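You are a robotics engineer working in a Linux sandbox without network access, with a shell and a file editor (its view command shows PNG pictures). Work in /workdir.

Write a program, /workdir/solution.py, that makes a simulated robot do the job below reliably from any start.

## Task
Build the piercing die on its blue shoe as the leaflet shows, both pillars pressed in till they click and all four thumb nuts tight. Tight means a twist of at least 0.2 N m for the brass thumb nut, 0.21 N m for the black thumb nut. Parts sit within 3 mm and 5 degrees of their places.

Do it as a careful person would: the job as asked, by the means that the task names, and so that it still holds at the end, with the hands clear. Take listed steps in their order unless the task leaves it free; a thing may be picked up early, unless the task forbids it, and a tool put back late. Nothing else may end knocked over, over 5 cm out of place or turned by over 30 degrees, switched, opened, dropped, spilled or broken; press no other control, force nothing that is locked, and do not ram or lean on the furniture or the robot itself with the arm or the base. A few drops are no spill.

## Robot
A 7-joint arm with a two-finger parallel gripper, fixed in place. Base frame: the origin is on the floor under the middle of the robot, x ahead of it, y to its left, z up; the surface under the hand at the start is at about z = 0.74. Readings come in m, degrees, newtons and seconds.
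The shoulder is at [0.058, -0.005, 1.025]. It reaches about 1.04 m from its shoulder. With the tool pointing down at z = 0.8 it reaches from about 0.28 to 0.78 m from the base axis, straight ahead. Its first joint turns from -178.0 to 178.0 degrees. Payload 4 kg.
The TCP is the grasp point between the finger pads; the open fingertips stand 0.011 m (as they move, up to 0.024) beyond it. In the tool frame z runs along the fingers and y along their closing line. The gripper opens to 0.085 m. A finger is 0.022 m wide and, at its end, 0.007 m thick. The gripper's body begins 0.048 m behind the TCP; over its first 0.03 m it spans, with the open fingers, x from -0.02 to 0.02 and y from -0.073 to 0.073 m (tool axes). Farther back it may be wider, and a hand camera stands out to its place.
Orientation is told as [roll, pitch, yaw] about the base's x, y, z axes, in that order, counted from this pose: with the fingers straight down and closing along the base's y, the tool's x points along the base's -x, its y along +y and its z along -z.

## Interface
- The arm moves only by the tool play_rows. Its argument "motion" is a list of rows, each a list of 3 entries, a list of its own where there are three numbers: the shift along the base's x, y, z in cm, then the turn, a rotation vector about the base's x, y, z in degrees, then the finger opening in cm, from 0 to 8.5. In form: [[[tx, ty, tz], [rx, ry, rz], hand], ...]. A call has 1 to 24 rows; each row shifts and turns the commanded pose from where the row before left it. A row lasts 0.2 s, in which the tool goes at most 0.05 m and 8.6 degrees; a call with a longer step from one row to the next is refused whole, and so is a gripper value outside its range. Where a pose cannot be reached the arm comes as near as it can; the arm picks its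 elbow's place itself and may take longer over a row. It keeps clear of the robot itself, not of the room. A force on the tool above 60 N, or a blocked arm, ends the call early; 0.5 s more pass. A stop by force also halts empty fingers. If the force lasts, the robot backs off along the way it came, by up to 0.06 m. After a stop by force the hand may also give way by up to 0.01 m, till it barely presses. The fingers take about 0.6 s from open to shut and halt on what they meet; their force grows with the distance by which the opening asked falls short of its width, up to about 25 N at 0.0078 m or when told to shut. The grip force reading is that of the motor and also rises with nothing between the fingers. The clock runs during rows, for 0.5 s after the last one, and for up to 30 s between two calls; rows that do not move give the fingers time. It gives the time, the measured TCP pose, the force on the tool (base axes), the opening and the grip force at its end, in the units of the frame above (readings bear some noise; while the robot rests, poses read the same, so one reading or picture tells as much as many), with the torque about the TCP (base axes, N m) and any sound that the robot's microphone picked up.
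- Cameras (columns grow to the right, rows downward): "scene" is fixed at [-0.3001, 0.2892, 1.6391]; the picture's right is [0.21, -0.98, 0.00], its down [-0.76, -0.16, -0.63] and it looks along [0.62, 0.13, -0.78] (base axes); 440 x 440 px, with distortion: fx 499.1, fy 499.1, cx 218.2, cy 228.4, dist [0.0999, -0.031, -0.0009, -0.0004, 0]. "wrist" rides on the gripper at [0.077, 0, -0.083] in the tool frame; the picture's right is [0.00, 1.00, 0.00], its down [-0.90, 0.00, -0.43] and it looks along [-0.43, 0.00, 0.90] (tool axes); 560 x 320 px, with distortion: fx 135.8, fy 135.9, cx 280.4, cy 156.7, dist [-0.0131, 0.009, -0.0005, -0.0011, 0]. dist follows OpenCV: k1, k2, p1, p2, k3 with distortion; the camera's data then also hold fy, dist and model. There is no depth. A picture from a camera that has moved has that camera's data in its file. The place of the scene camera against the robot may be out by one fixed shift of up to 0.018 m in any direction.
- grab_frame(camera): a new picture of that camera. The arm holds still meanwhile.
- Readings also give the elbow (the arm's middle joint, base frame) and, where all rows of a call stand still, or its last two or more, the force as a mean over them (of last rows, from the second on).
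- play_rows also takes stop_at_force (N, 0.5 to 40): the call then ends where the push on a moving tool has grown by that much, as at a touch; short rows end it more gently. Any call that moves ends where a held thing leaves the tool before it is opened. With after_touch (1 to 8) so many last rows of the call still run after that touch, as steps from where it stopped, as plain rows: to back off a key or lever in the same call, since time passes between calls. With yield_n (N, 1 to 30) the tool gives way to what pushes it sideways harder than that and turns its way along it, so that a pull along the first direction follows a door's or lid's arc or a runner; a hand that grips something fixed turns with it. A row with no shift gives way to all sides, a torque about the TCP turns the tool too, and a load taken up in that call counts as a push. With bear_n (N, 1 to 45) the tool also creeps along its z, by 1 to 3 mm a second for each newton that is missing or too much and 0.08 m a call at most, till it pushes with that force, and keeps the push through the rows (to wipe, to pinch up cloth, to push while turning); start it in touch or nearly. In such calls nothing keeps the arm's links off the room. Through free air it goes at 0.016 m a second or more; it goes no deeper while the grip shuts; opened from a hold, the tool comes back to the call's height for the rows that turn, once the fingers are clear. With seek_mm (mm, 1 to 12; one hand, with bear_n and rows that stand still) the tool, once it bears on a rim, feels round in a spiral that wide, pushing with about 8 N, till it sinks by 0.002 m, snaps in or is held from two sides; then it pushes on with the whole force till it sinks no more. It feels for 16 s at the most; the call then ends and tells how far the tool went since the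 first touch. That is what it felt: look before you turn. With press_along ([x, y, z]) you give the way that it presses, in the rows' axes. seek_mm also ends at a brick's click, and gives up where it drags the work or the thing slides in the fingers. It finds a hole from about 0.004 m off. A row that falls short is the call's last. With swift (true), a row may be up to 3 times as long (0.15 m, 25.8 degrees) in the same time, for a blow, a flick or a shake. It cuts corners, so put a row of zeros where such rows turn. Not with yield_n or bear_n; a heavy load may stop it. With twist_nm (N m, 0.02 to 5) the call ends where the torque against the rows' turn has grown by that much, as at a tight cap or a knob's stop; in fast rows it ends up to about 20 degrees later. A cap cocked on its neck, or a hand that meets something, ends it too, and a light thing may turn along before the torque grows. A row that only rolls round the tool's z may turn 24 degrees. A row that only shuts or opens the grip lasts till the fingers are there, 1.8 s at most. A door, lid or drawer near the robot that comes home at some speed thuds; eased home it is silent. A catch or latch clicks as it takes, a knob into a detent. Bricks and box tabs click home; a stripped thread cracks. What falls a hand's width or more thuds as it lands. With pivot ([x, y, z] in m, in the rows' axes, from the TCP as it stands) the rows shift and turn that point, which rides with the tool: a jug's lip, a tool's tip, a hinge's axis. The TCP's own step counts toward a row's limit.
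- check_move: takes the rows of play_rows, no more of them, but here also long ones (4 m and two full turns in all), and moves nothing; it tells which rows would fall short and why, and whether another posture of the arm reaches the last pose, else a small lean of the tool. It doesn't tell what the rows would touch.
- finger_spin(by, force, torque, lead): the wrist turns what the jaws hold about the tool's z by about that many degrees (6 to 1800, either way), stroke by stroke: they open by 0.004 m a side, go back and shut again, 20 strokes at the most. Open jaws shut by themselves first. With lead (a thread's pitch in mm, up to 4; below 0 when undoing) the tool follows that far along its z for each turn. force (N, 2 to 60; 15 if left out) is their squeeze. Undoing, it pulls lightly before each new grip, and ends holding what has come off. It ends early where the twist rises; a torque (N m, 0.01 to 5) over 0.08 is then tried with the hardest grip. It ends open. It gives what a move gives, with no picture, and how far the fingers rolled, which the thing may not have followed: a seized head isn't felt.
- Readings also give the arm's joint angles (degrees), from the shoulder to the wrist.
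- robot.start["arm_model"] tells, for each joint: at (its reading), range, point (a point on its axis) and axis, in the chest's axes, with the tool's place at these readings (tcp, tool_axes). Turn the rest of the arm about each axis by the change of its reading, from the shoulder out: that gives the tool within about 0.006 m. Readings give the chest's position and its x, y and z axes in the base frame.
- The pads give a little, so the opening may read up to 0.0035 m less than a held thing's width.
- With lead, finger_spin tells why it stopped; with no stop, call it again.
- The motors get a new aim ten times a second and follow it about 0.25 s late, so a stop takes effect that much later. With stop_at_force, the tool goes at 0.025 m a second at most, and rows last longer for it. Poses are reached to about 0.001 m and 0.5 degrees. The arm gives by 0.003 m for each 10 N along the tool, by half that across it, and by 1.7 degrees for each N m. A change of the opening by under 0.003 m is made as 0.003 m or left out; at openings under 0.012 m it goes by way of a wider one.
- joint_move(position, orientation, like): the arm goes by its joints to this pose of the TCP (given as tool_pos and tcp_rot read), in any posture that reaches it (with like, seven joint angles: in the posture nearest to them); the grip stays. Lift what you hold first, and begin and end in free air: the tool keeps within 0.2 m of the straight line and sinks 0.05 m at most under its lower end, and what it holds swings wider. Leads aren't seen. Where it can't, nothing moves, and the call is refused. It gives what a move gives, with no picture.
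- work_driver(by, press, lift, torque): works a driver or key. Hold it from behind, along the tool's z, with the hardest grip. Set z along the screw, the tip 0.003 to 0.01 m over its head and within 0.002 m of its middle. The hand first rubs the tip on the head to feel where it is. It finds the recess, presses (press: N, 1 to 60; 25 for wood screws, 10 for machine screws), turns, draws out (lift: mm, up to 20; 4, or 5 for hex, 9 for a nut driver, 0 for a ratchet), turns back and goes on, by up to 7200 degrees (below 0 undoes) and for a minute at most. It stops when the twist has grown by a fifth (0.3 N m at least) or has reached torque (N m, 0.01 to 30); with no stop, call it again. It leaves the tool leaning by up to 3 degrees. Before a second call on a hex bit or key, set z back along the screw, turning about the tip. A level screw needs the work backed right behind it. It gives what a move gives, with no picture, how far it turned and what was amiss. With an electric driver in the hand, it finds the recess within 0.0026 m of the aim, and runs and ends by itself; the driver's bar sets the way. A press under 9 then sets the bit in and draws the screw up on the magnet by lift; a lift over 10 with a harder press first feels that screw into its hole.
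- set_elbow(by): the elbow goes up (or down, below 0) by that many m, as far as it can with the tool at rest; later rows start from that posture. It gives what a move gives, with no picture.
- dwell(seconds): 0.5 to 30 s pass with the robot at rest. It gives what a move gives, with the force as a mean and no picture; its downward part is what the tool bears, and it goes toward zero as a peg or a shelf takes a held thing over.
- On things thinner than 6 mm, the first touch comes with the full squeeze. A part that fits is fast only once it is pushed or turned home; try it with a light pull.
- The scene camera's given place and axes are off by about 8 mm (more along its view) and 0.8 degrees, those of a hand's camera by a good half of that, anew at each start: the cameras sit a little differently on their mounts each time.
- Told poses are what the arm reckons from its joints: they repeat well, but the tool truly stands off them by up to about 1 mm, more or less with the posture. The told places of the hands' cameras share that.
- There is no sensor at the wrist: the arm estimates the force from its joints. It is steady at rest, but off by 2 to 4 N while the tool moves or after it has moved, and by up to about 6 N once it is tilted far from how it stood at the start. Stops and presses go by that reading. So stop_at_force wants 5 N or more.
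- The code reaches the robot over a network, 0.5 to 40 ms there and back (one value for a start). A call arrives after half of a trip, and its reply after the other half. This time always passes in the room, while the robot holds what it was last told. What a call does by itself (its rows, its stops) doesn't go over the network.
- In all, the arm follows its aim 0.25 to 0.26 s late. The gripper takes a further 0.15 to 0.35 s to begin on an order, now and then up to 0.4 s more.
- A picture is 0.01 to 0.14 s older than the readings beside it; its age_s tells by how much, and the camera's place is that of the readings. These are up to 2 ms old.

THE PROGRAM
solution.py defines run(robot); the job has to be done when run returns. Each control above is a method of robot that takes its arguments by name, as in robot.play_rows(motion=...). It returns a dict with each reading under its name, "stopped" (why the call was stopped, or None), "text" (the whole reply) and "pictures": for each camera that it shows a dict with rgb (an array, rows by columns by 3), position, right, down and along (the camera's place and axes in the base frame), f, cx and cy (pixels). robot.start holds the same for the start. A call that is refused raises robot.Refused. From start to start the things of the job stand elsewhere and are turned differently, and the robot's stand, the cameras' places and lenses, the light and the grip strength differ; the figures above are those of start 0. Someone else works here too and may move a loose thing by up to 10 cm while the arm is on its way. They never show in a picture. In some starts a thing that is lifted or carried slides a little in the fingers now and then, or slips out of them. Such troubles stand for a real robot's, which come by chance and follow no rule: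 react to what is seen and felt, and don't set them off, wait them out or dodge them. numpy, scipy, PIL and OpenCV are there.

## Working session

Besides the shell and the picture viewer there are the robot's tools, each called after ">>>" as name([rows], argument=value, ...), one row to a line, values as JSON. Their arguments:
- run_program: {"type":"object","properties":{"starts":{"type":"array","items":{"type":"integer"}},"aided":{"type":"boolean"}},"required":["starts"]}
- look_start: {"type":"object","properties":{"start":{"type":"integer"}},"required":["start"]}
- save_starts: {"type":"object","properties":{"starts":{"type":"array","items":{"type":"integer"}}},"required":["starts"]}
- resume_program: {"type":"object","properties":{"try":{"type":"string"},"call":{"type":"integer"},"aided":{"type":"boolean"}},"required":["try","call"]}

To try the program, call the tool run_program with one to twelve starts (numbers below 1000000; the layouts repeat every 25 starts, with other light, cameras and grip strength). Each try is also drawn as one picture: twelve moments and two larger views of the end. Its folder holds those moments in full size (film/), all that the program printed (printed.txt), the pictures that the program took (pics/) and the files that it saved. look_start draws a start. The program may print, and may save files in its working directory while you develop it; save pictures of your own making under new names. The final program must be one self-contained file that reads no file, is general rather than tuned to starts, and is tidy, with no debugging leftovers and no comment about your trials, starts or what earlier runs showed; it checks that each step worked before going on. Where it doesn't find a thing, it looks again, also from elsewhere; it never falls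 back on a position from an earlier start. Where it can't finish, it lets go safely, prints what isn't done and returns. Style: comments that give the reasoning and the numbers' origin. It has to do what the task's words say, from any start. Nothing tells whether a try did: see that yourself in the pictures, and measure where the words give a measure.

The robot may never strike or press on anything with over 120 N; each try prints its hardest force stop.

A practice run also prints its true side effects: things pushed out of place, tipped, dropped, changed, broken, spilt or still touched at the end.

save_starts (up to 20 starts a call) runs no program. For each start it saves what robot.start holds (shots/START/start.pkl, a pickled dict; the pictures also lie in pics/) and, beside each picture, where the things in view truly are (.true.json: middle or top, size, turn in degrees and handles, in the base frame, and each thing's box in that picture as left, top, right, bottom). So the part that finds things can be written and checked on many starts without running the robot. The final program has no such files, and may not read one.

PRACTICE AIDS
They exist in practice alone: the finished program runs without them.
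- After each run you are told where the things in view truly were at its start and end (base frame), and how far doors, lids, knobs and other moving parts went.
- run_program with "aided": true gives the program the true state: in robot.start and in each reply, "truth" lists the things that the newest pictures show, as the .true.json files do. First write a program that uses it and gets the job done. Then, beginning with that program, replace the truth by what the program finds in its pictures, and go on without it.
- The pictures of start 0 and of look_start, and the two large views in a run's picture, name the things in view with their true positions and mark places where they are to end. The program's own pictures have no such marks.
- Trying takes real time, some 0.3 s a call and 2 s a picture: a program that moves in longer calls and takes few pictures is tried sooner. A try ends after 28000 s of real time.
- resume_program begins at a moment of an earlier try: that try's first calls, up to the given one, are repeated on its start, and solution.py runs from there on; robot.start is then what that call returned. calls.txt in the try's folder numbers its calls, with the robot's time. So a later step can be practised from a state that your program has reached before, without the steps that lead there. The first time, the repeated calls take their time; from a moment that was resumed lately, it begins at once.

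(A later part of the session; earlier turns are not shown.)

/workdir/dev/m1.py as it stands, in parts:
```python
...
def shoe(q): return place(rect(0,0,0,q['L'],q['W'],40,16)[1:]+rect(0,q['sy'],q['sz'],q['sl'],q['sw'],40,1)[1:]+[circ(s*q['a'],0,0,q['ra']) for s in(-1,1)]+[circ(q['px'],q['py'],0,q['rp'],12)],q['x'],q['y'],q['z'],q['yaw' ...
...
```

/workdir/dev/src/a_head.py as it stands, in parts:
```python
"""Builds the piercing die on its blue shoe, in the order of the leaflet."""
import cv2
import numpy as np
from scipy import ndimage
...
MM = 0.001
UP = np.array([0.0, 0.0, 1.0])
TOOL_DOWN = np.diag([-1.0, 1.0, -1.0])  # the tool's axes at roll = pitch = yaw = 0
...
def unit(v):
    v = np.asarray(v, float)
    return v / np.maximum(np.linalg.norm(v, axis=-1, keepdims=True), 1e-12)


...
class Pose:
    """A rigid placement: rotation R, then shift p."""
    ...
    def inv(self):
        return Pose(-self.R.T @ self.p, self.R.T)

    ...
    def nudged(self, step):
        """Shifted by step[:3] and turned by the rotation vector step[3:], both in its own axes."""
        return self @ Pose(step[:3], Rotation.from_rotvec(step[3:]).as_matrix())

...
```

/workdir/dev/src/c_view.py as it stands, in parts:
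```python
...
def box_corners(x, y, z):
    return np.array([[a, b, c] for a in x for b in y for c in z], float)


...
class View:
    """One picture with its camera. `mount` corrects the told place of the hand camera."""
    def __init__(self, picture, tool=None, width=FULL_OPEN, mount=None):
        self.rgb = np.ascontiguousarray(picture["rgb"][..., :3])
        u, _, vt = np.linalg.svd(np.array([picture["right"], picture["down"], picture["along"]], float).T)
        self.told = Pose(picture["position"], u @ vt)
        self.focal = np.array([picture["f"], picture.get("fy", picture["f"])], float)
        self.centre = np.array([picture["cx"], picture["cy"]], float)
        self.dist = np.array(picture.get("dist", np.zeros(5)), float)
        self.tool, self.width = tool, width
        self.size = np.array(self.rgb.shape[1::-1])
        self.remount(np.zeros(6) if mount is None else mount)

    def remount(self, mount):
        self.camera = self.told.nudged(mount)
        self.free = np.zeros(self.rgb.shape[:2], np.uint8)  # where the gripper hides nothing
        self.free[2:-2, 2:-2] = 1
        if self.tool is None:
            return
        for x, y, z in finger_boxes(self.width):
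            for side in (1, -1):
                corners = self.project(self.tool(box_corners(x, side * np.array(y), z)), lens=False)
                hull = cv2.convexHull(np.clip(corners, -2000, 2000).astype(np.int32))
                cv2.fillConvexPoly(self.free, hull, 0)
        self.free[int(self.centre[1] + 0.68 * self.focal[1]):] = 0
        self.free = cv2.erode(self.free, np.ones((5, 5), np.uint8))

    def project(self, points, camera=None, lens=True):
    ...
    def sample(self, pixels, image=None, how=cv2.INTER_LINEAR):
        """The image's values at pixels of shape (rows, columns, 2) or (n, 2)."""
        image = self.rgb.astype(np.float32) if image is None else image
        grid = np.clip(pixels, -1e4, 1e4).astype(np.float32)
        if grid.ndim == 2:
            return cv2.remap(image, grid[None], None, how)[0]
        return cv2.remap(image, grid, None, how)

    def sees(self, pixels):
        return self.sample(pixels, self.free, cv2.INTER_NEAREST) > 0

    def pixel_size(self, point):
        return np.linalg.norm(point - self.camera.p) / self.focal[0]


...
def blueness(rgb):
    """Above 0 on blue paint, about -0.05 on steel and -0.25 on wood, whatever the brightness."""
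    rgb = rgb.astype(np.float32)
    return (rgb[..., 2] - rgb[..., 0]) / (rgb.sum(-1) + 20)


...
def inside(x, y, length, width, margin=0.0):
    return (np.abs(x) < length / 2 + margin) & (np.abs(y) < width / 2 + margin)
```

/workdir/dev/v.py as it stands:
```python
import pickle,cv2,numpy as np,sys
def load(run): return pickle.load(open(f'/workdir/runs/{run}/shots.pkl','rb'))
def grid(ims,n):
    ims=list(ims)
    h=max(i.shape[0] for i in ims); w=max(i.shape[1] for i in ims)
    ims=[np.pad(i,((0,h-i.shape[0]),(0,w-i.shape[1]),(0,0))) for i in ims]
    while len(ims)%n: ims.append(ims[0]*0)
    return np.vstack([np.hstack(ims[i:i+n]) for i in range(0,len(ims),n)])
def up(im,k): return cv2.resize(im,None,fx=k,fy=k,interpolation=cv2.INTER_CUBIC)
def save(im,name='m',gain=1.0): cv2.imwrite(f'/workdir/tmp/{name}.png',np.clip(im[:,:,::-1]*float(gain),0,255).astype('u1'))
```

View /workdir/start0/pics/000_scene.png

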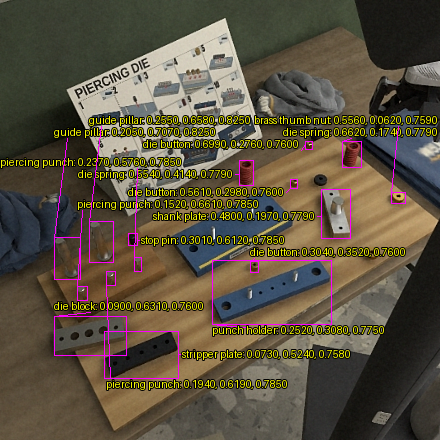

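View /workdir/start0/pics/000_wrist.png

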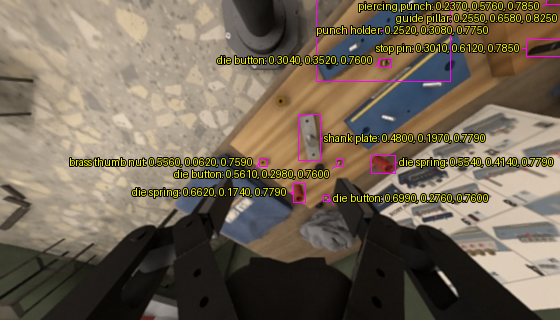

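```bash
cd /workdir && ls runs/013_start10 runs/013_start10/film | head -40; cd dev; python3 -c "
from v import *
for r in ('006_start10','008_start10','009_start10','011_start10','012_start10','013_start10'):
    S=load(r); print(r,[(i,s.get('tag')) for i,s in enumerate(S)])
"
```

```text
runs/013_start10:
calls.txt
film
film.png
log.txt
pics
printed.txt
shots.pkl
solution.py

runs/013_start10/film:
00_497s.png
01_556s.png
02_618s.png
03_687s.png
04_724s.png
05_762s.png
06_804s.png
07_848s.png
08_895s.png
09_1000s.png
10_1000s.png
11_1000s.png
006_start10 [(0, 'w85'), (1, 'w8.5'), (2, 'w5'), (3, 'w3'), (4, 'w1.5'), (5, 'w0'), (6, 'overpin'), (7, 'grip'), (8, 'held'), (9, 'over'), (10, 'down'), (11, 'down'), (12, 'down')]
008_start10 [(0, 'pin after'), (1, 'block above'), (2, 'block held'), (3, 'block over'), (4, 'block after'), (5, 'button above'), (6, 'button held'), (7, 'button over'), (8, 'button after'), (9, 'button above'), (10, 'button held'), (11, 'button over'), (12, 'button after'), (13, 'button above'), (14, 'button held'), (15, 'button over'), (16, 'button after')]
009_start10 [(0, 'button above'), (1, 'button held'), (2, 'button over'), (3, 'button after'), (4, 'strip above'), (5, 'strip held'), (6, 'strip over'), (7, 'strip after'), (8, 'nut above'), (9, 'nut held'), (10, 'nut over'), (11, 'on'), (12, 'spun'), (13, 'spun'), (14, 'spun')]
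011_start10 [(0, 'nut above'), (1, 'nut held'), (2, 'nut over'), (3, 'on'), (4, 'spun'), (5, 'spun'), (6, 'pillar above'), (7, 'pillar held'), (8, 'pillar over'), (9, 'pillar after'), (10, 'pillar above'), (11, 'pillar held'), (12, 'pillar over'), (13, 'pillar after'), (14, 'spring above'), (15, 'spring held'), (16, 'spring over'), (17, 'spring after'), (18, 'spring above'), (19, 'spring held'), (20, 'spring over'), (21, 'spring after')]
012_start10 [(0, 'pillar above'), (1, 'pillar held'), (2, 'pillar over'), (3, 'pillar after'), (4, 'pillar above'), (5, 'pillar held'), (6, 'pillar over'), (7, 'pillar after'), (8, 'spring above'), (9, 'spring held'), (10, 'spring over'), (11, 'spring after'), (12, 'spring above'), (13, 'spring held'), (14, 'spring over'), (15, 'spring after')]
013_start10 [(0, 'holder above'), (1, 'holder held'), (2, 'holder over'), (3, 'holder after'), (4, 'punch above'), (5, 'punch held'), (6, 'punch over'), (7, 'punch after'), (8, 'punch above'), (9, 'punch held'), (10, 'punch over'), (11, 'punch after'), (12, 'punch above'), (13, 'punch held'), (14, 'punch over'), (15, 'punch after'), (16, 'shank above'), (17, 'shank held'), (18, 'shank over'), (19, 'shank after'), (20, 'nut above'), (21, 'nut held'), (22, 'nut over'), (23, 'end'), (24, 'end')]
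```

```bash
cd /workdir/dev && python3 -c "
from v import *
import glob
ims=[cv2.imread(f)[:,:,::-1] for f in sorted(glob.glob('/workdir/runs/013_start10/film/*.png'))]
print(ims[0].shape)
save(grid([ims[i] for i in (0,1,2,3,5,9)],3),gain=1.4)
A=load('009_start10');B=load('013_start10');C=load('012_start10');D=load('008_start10')
save(grid([up(s['rgb'][60:260,180:380],2) for s in (A[0],A[1],A[2],A[4],A[8],A[9],A[10],B[20],B[21],B[16],B[17],B[4],B[5],C[0],C[8],D[1])],4),'n',gain=1.4)
"
```

```text
(400, 640, 3)
```

View /workdir/tmp/m.png

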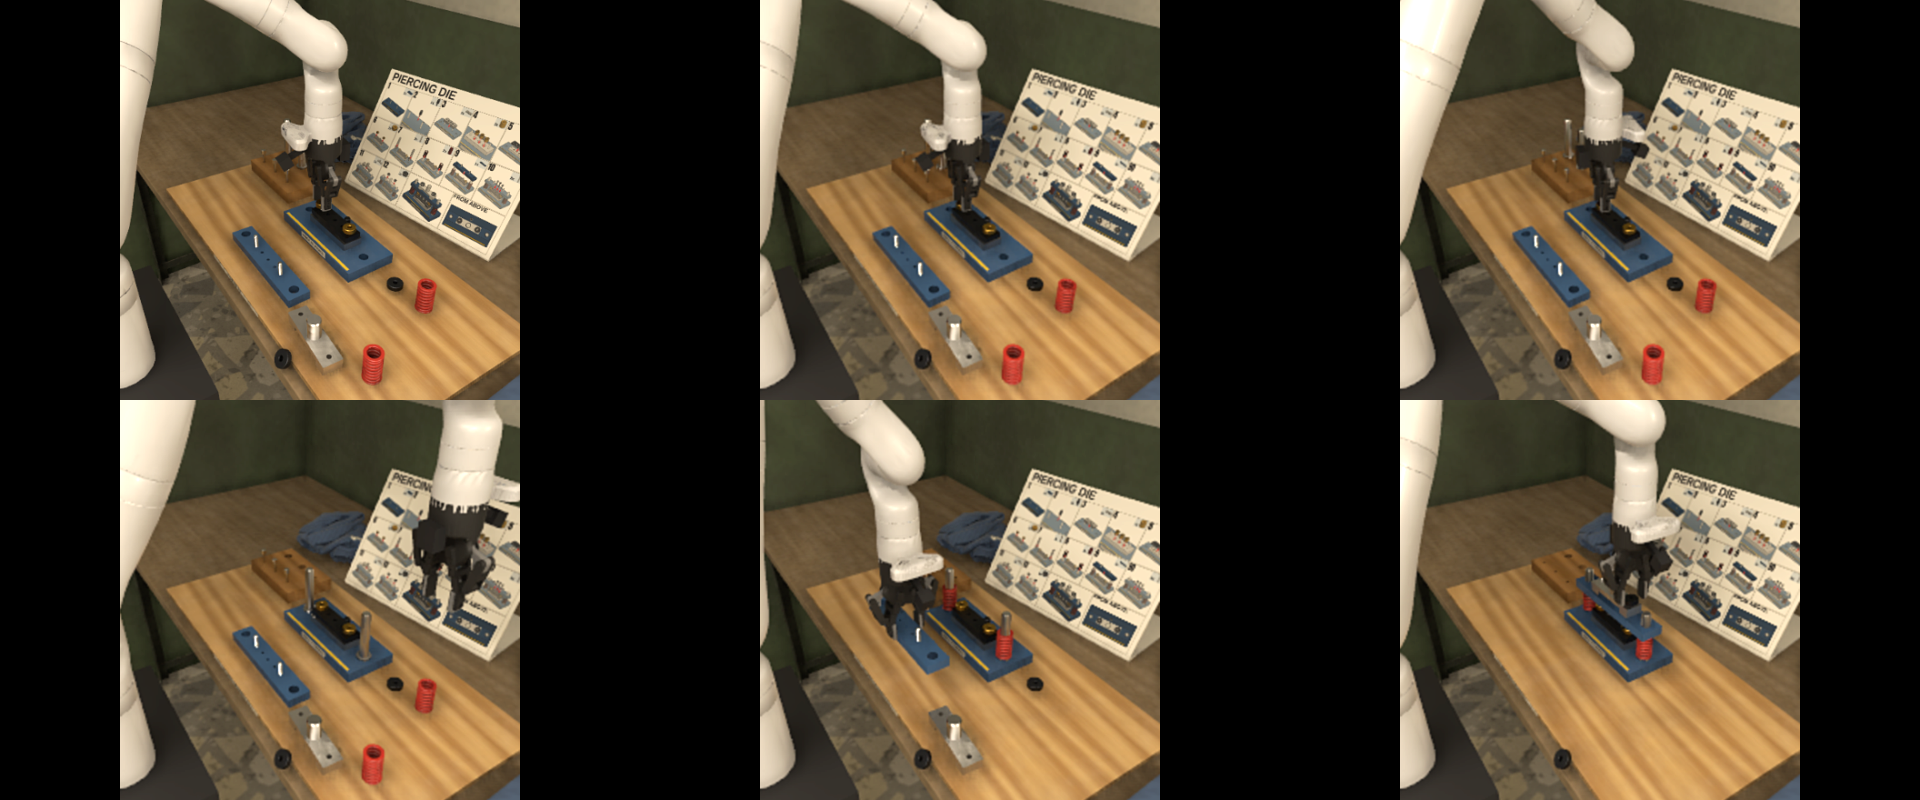

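View /workdir/tmp/n.png

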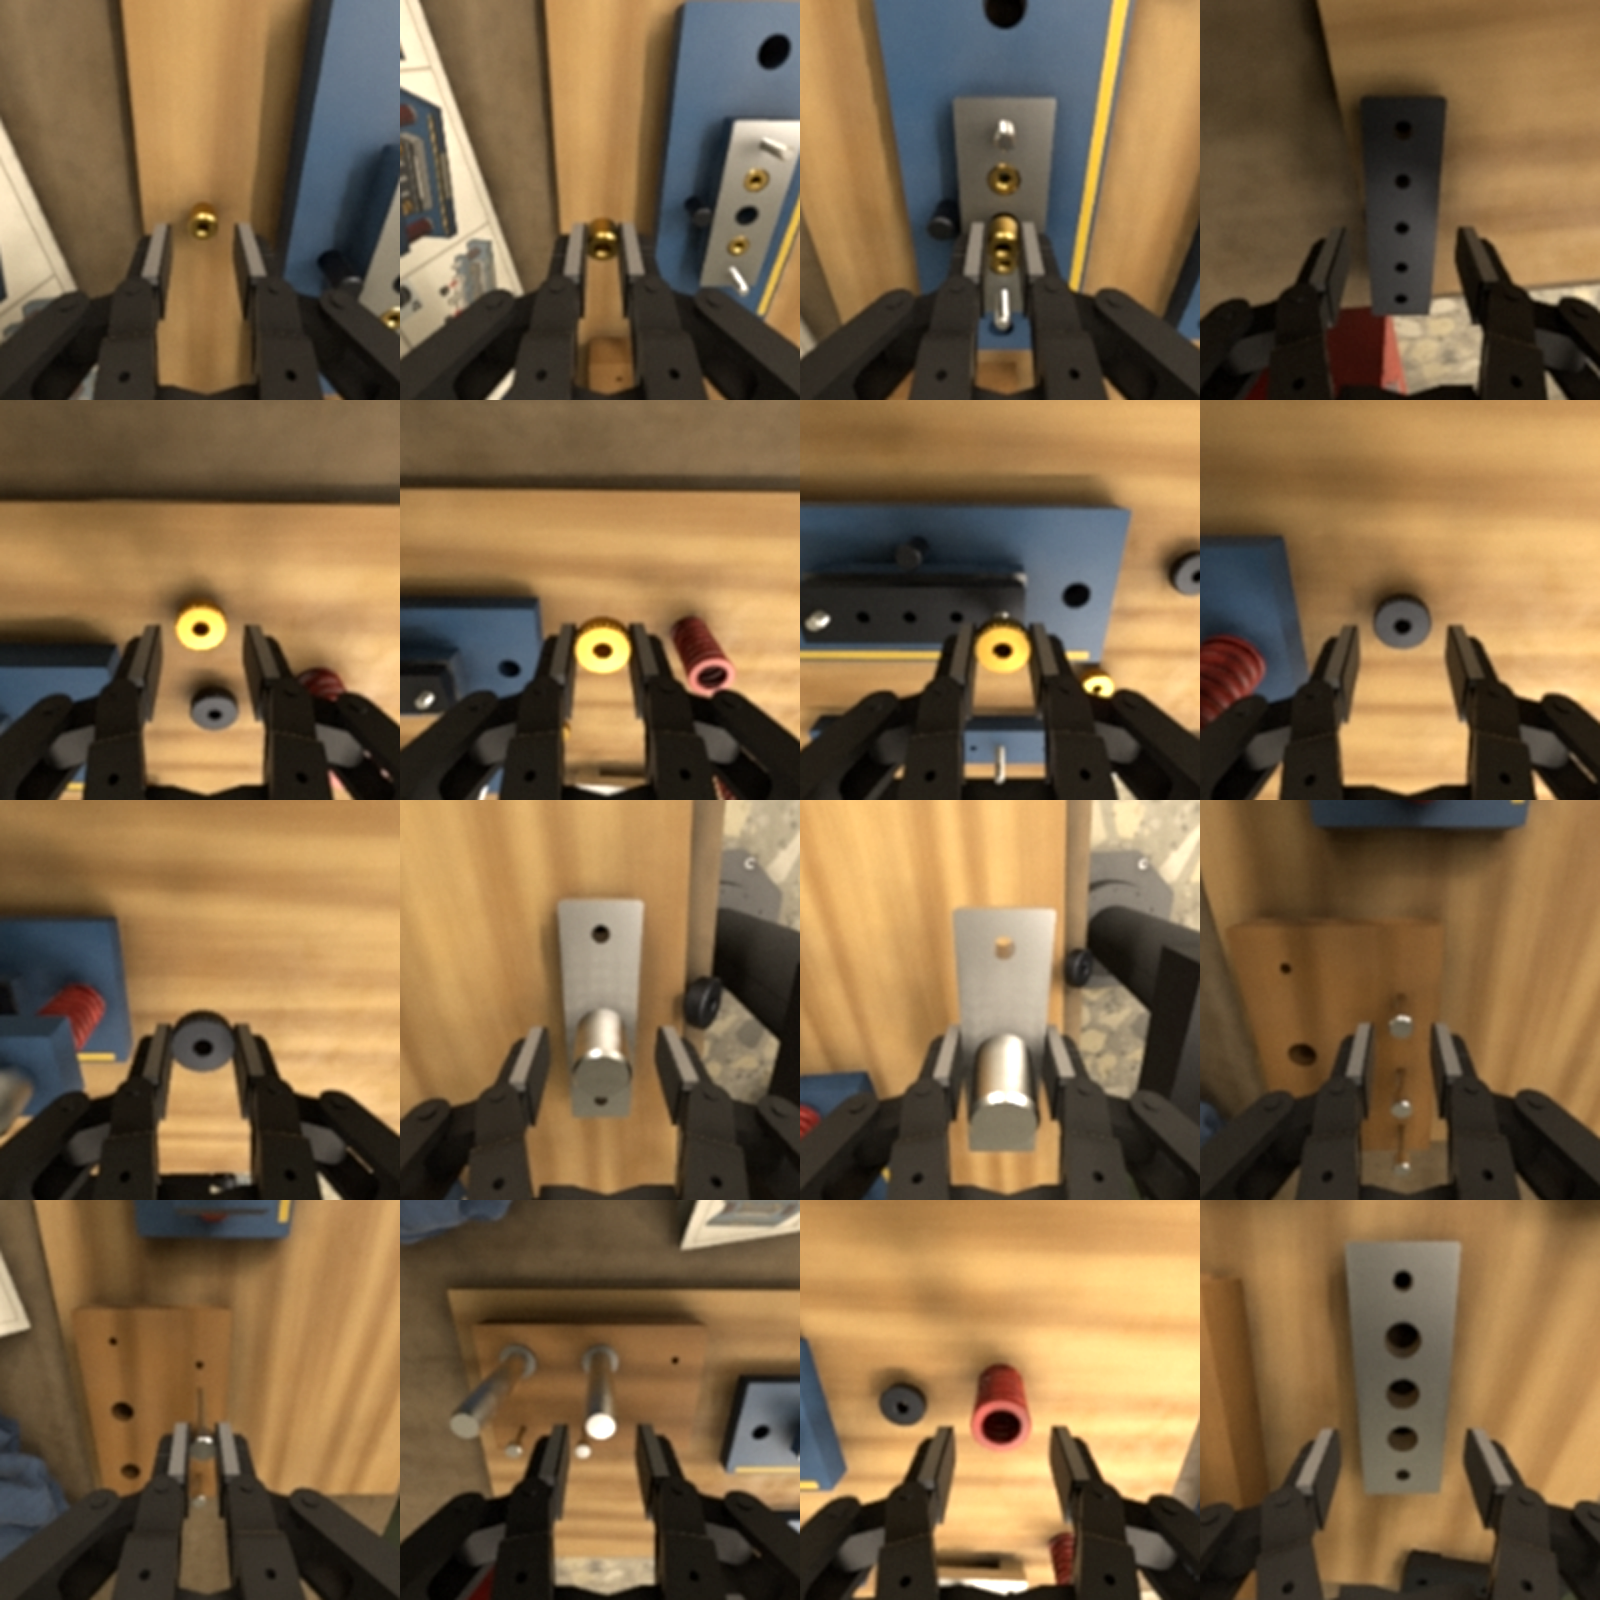

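```bash
cd /workdir/dev && cat > src/d_shapes.py <<'EOF'
# ---------------------------------------------------------------------------------------------
# Shapes. Sizes are in mm, measured on the parts with the hand camera and the gripper.
# ---------------------------------------------------------------------------------------------


def box(length, width, low, high, x=0.0, y=0.0):
    return np.array([x, y, length / 2, width / 2, 0.0, low, high]) * MM


def rod(radius, low, high, x=0.0, y=0.0):
    return np.array([x, y, 0.0, 0.0, radius, low, high]) * MM


def bores(radius, z, places):
    return [rod(radius, z, z, x, y) for x, y in places]


def row(*xs):
    return [(x, 0.0) for x in xs]


def ring_points(solid, z, spacing):
    """Points round a box or rod at height z, and the direction of its outline there."""
    x, y, hx, hy, radius = solid[:5]
    if radius:
        count = max(12, int(2 * np.pi * radius / spacing))
        a = np.arange(count) * 2 * np.pi / count
        return (np.c_[x + radius * np.cos(a), y + radius * np.sin(a), 0 * a + z],
                np.c_[-np.sin(a), np.cos(a), 0 * a])
    corners = np.array([[x - hx, y - hy, z], [x + hx, y - hy, z], [x + hx, y + hy, z], [x - hx, y + hy, z]])
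    sides = [line_points(corners[i - 1], corners[i], spacing) for i in range(4)]
    return tuple(np.vstack(part) for part in zip(*sides))


def line_points(a, b, spacing):
    count = max(1, int(round(np.linalg.norm(b - a) / spacing)))
    return a + ((np.arange(count) + 0.5) / count)[:, None] * (b - a), np.tile(unit(b - a), (count, 1))


def skin_points(solid, spacing):
    """Points all over the surface of a box or rod."""
    x, y, hx, hy, radius, low, high = solid
    if not radius:
        ranges = (x - hx, x + hx), (y - hy, y + hy), (low, high)
        axes = [np.linspace(a, b, int(np.ceil((b - a) / spacing)) + 1) for a, b in ranges]
        points = np.stack(np.meshgrid(*axes), -1).reshape(-1, 3)
        return points[np.any((points == points.min(0)) | (points == points.max(0)), 1)]
    heights = np.linspace(low, high, int(np.ceil((high - low) / spacing)) + 1)
    walls = [ring_points(solid, z, spacing)[0] for z in heights]
    ends = [ring_points(np.r_[x, y, 0, 0, r], z, spacing)[0]
            for r in np.arange(radius - spacing, 0, -spacing) for z in (low, high)]
    return np.vstack(walls + ends)


class Shape:
    """Upright boxes and rods in a thing's own axes, with the rims of its holes."""

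    def __init__(self, solids, rims=(), spacing=3.0):
        self.solids, self.spacing = np.array(solids), spacing * MM
        reach = self.solids[:, 2:4] + self.solids[:, 4:5]
        self.low = np.r_[(self.solids[:, :2] - reach).min(0), self.solids[:, 5].min()]
        self.high = np.r_[(self.solids[:, :2] + reach).max(0), self.solids[:, 6].max()]
        self.middle = (self.low + self.high) / 2
        self.radius = np.linalg.norm(self.high - self.middle)
        lines = [ring_points(s, z, self.spacing) for s in self.solids for z in s[5:]]
        lines += [ring_points(rim, rim[5], min(self.spacing, 3 * MM)) for rim in rims]
        for x, y, hx, hy, _, low, high in self.solids[self.solids[:, 4] == 0]:
            lines += [line_points(corner + low * UP, corner + high * UP, self.spacing)
                      for corner in box_corners((x - hx, x + hx), (y - hy, y + hy), (0,))]
        self.points, self.tangents = (np.vstack(part) for part in zip(*lines))

    @functools.cached_property
    def skin(self):
        return np.vstack([skin_points(solid, 5 * MM) for solid in self.solids])

    def distance(self, points):
        """From the points (own axes) to the surface; below 0 inside."""
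        nearest = np.inf
        for x, y, hx, hy, radius, low, high in self.solids:
            u, v = np.abs(points[..., 0] - x) - hx, np.abs(points[..., 1] - y) - hy
            side = np.hypot(np.maximum(u, 0), np.maximum(v, 0)) + np.minimum(np.maximum(u, v), 0) - radius
            end = np.maximum(low - points[..., 2], points[..., 2] - high)
            nearest = np.minimum(nearest, np.hypot(np.maximum(side, 0), np.maximum(end, 0))
                                 + np.minimum(np.maximum(side, end), 0))
        return nearest

    def blocks(self, eye, points, grow=-0.15 * MM):
        """Whether the shape is in the way from the eye to each point (own axes). It is shrunk a
        little so that it does not hide its own edges."""
        ray = points - eye
        ray = np.where(np.abs(ray) < 1e-9, 1e-9, ray)
        hit = np.zeros(ray.shape[:-1], bool)
        for x, y, hx, hy, radius, low, high in self.solids:
            half = np.array([hx + radius, hy + radius, (high - low) / 2]) + grow
            start = eye - [x, y, (low + high) / 2]
            a, b = (-half - start) / ray, (half - start) / ray
            enter, leave = np.minimum(a, b).max(-1), np.maximum(a, b).min(-1)
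            if radius:
                squared = np.sum(ray[..., :2] ** 2, -1)
                closest = -np.sum(start[..., :2] * ray[..., :2], -1) / squared
                chord = closest ** 2 - (np.sum(start[..., :2] ** 2, -1) - half[0] ** 2) / squared
                chord = np.where(chord > 0, np.sqrt(np.abs(chord)), -1.0)
                enter, leave = np.maximum(enter, closest - chord), np.minimum(leave, closest + chord)
            hit |= np.maximum(enter, 0) < np.minimum(leave, 1)
        return hit

    def outline(self, eyes):
        """Edge points and their directions as seen from each of the eyes (own axes, shape (n, 3)):
        the fixed edges and the flanks of the rods. Also tells which of them are in sight."""
        points = [np.broadcast_to(self.points, (len(eyes),) + self.points.shape)]
        for x, y, _, _, radius, low, high in self.solids[self.solids[:, 4] > 0]:
            towards = eyes[:, :2] - [x, y]
            spread = np.arccos(np.minimum(radius / np.linalg.norm(towards, axis=1), 1))
            heights = line_points(low * UP, high * UP, self.spacing)[0]
            for side in (1, -1):
                a = np.arctan2(towards[:, 1], towards[:, 0]) + side * spread
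                points.append(np.c_[x + radius * np.cos(a), y + radius * np.sin(a), 0 * a][:, None] + heights)
        points = np.concatenate(points, 1)
        tangents = np.vstack([self.tangents, np.tile(UP, (points.shape[1] - len(self.tangents), 1))])
        return points, tangents, ~self.blocks(eyes[:, None], points)


class Thing:
    def __init__(self, shape, pose):
        self.shape, self.pose = shape, pose

    @property
    def middle(self):
        return self.pose(self.shape.middle)

    def distance(self, points):
        return self.shape.distance((points - self.pose.p) @ self.pose.R)

    def hides(self, eye, points, grow=0.0):
        own = self.pose.inv()
        return self.shape.blocks(own(eye), own(points), grow)


# The shoe's frame is on its top face: x along it, y towards the stop pin, away from the stripe.
SHOE = Shape([box(250, 110, -22, 0), box(229, 6, 0, 1, y=-48.3), rod(3.9, 0, 39, -50), rod(3.9, 0, 39, 50)],
             bores(9.1, 0, row(-100, 100)) + bores(2.6, 0, [(0, 32)]), spacing=6)
EOF
cat > src/e_fit.py <<'EOF'
# ---------------------------------------------------------------------------------------------
# Fitting shapes to the edges in pictures
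# ---------------------------------------------------------------------------------------------


class Edges:
    """The edges of a thing in one view, each paired with the nearest step in colour."""

    def __init__(self, view, thing, radius, others=()):
        self.view = view
        eye = view.camera.p
        points, tangents, visible = thing.shape.outline(thing.pose.inv()(eye)[None])
        points, tangents = points[0, visible[0]], tangents[visible[0]]
        world = thing.pose(points)
        pixels = view.project(world)
        along = view.project(thing.pose(points + 0.1 * MM * tangents)) - pixels
        # An edge that points at the camera has no direction in the picture.
        keep = view.sees(pixels) & (np.linalg.norm(along, axis=1) * view.pixel_size(thing.middle) > 0.03 * MM)
        for other in others:
            if other is not thing and keep.any():
                keep &= ~other.hides(eye, world + unit(eye - world) * MM)
        self.expected = int(keep.sum())
        points, pixels, normals = points[keep], pixels[keep], unit(along[keep])[:, ::-1] * [1, -1]
        offsets, found = self.steps(view, pixels, normals, radius)
        self.points, self.normals = points[found], normals[found]
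        self.pixels = (pixels + offsets[:, None] * normals)[found]

    @staticmethod
    def steps(view, pixels, normals, radius):
        """How far along each normal the colour changes fastest, and whether that is a clear step."""
        if not len(pixels):
            return np.zeros(0), np.zeros(0, bool)
        s = np.arange(-radius - 1, radius + 1.01, 0.25)
        profile = view.sample(pixels[:, None] + s[:, None] * normals[:, None], how=cv2.INTER_CUBIC)
        slope = cv2.GaussianBlur(np.linalg.norm(profile[:, 4:] - profile[:, :-4], axis=2), (5, 1), 1.2)
        s = s[3:-3]
        before, here, after = slope[:, :-2], slope[:, 1:-1], slope[:, 2:]
        peaks = np.where((here >= before) & (here > after), here * np.exp(-0.5 * (s / radius) ** 2), 0)
        best = np.arange(len(pixels)), peaks.argmax(1)
        a, b, c = before[best], here[best], after[best]
        offsets = s[best[1]] + 0.25 * np.clip((a - c) / (2 * (a - 2 * b + c) - 1e-9), -1, 1)
        # The grain of the wood changes a pixel by up to about 6 % from its neighbour.
        return offsets, (peaks[best] > 0) & (b > 3 + 0.08 * profile.mean((1, 2)))

    def misses(self, pose, camera=None):
        """In pixels, across the edges."""
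        return np.sum((self.view.project(pose(self.points), camera) - self.pixels) * self.normals, 1)


def solve(misses, slack, start, radius):
    """Robust least squares for a step whose parts are expected to be within slack (0: fixed)."""
    free = slack > 0

    def spread(x):
        step = np.zeros(len(slack))
        step[free] = x * slack[free]
        return step

    def residuals(x):
        scaled = misses(spread(x)) / (radius / 5)
        return np.r_[np.sign(scaled) * np.sqrt(np.log1p(scaled ** 2)), x]

    return spread(least_squares(residuals, start[free] / slack[free], diff_step=None, max_nfev=12).x)


def slack_of(shift_mm, turn_degrees):
    return np.r_[np.broadcast_to(shift_mm, 3) * MM, np.radians(np.broadcast_to(turn_degrees, 3))]


def refine(thing, views, slack, others=(), radii=(3, 2, 1.5), axes=None):
    """Fits the thing's pose to the views; it may move by about slack in the given axes (its own by
    default). Returns the pose and the share of its edges that lie within 0.7 px of a step."""
    axes = axes or Pose(thing.middle, thing.pose.R)
    carried = axes.inv() @ thing.pose
    step, pose = np.zeros(6), thing.pose
    for radius in radii:
        edges = [Edges(view, Thing(thing.shape, pose), radius, [o for o in others if o is not thing])
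                 for view in views]
        step = solve(lambda x: np.concatenate([e.misses(axes.nudged(x) @ carried) for e in edges]),
                     slack, step, radius)
        pose = axes.nudged(step) @ carried
    close = sum(np.sum(np.abs(e.misses(pose)) < 0.7) for e in edges)
    return pose, close / max(sum(e.expected for e in edges), 8)


def calibrate(shoe, views, height_slack_mm, radii):
    """Fits the shoe and the hand camera's mount together. The mount turns with the hand and the
    shoe does not, so views from several sides tell them apart. Returns the mount."""
    slack = np.r_[slack_of((20, 20, height_slack_mm), (0, 0, 10)), slack_of(5, 1)]
    start, step = shoe.pose, np.r_[np.zeros(6), views[0].mount]
    for radius in radii:
        edges = [Edges(view, shoe, radius) for view in views]
        step = solve(lambda x: np.concatenate([e.misses(start.nudged(x[:6]), e.view.told.nudged(x[6:]))
                                               for e in edges]), slack, step, radius)
        shoe.pose = start.nudged(step[:6])
        for view in views:
            view.remount(step[6:])
    return step[6:]
EOF
python3 - <<'EOF'
import re
p='/workdir/dev/src/c_view.py'; s=open(p).read()
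s=s.replace("        self.camera = self.told.nudged(mount)\n","        self.mount, self.camera = mount, self.told.nudged(mount)\n")
s=s.replace("""        self.rgb = np.ascontiguousarray(picture["rgb"][..., :3])""","""        self.rgb = np.array(picture["rgb"][..., :3], np.float32)""")
s=s.replace("image = self.rgb.astype(np.float32) if image is None else image","image = self.rgb if image is None else image")
s=s.replace("    rgb = rgb.astype(np.float32)\n","")
open(p,'w').write(s)
p='/workdir/dev/src/a_head.py'; s=open(p).read()
s=s.replace("import cv2\n","import functools\n\nimport cv2\n")
open(p,'w').write(s)
EOF
cat > lib.py <<'EOF'
import glob,pickle,time,json,sys,os
sys.path.insert(0,'/workdir/dev')
for _f in sorted(glob.glob('/workdir/dev/src/[a-r]_*.py')): exec(compile(open(_f).read(),_f,'exec'))
from v import grid,up,save,load
def oldview(s,mount=None):
    r=s['read']; T=Pose(r['tool_pos'],Rotation.from_euler('xyz',r['tcp_rot'],degrees=True).as_matrix()@TOOL_DOWN)
    return View(s,T,r['width'],mount)
def draw(view,things,k=3,others=(),crop=None,mask=True,gain=1.3):
    im=np.clip(up(view.rgb,k)*gain,0,255).astype('u1').copy()
    if mask:
        for c in cv2.findContours(cv2.resize(view.free,None,fx=k,fy=k,interpolation=cv2.INTER_NEAREST),cv2.RETR_LIST,cv2.CHAIN_APPROX_SIMPLE)[0]: cv2.polylines(im,[c],True,(255,0,255),1)
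    for t in things:
        P,T,vis=t.shape.outline(t.pose.inv()(view.camera.p)[None]); W=t.pose(P[0,vis[0]])
        for o in others:
            if o is not t: W=W[~o.hides(view.camera.p,W+unit(view.camera.p-W)*MM)]
        for u in view.project(W):
            if abs(u).max()<2000: cv2.circle(im,tuple(np.round(((u+.5)*k-.5)*16).astype(int)),14,(0,255,0),-1,cv2.LINE_AA,4)
    if crop is not None:
        c=np.round((view.project(crop[0])+.5)*k).astype(int); h=crop[1]*k
        im=np.pad(im,((h,h),(h,h),(0,0))); c=np.clip(c,0,[im.shape[1]-2*h,im.shape[0]-2*h]); im=im[c[1]:c[1]+2*h,c[0]:c[0]+2*h]
    return im
EOF
cat > t2.py <<'EOF'
from lib import *
C=pickle.load(open('cal10.pkl','rb')); m=np.array([C[f'c{i}'] for i in range(6)]); print(m)
S=load('006_start10')
save(grid([draw(oldview(S[i],m),[],2,gain=2) for i in (0,2,3,4,5,8)],2))
S=load('005_start10'); print(S[3].keys())
EOF
python3 t2.py
```

```text
[-0.00166336  0.00061218 -0.00086406 -0.00198252  0.00942155  0.00258475]
dict_keys(['position', 'right', 'down', 'along', 'f', 'cx', 'cy', 'fy', 'dist', 'model', 'age_s', 'rgb', 'tag', 'read', 'gkeys'])
```

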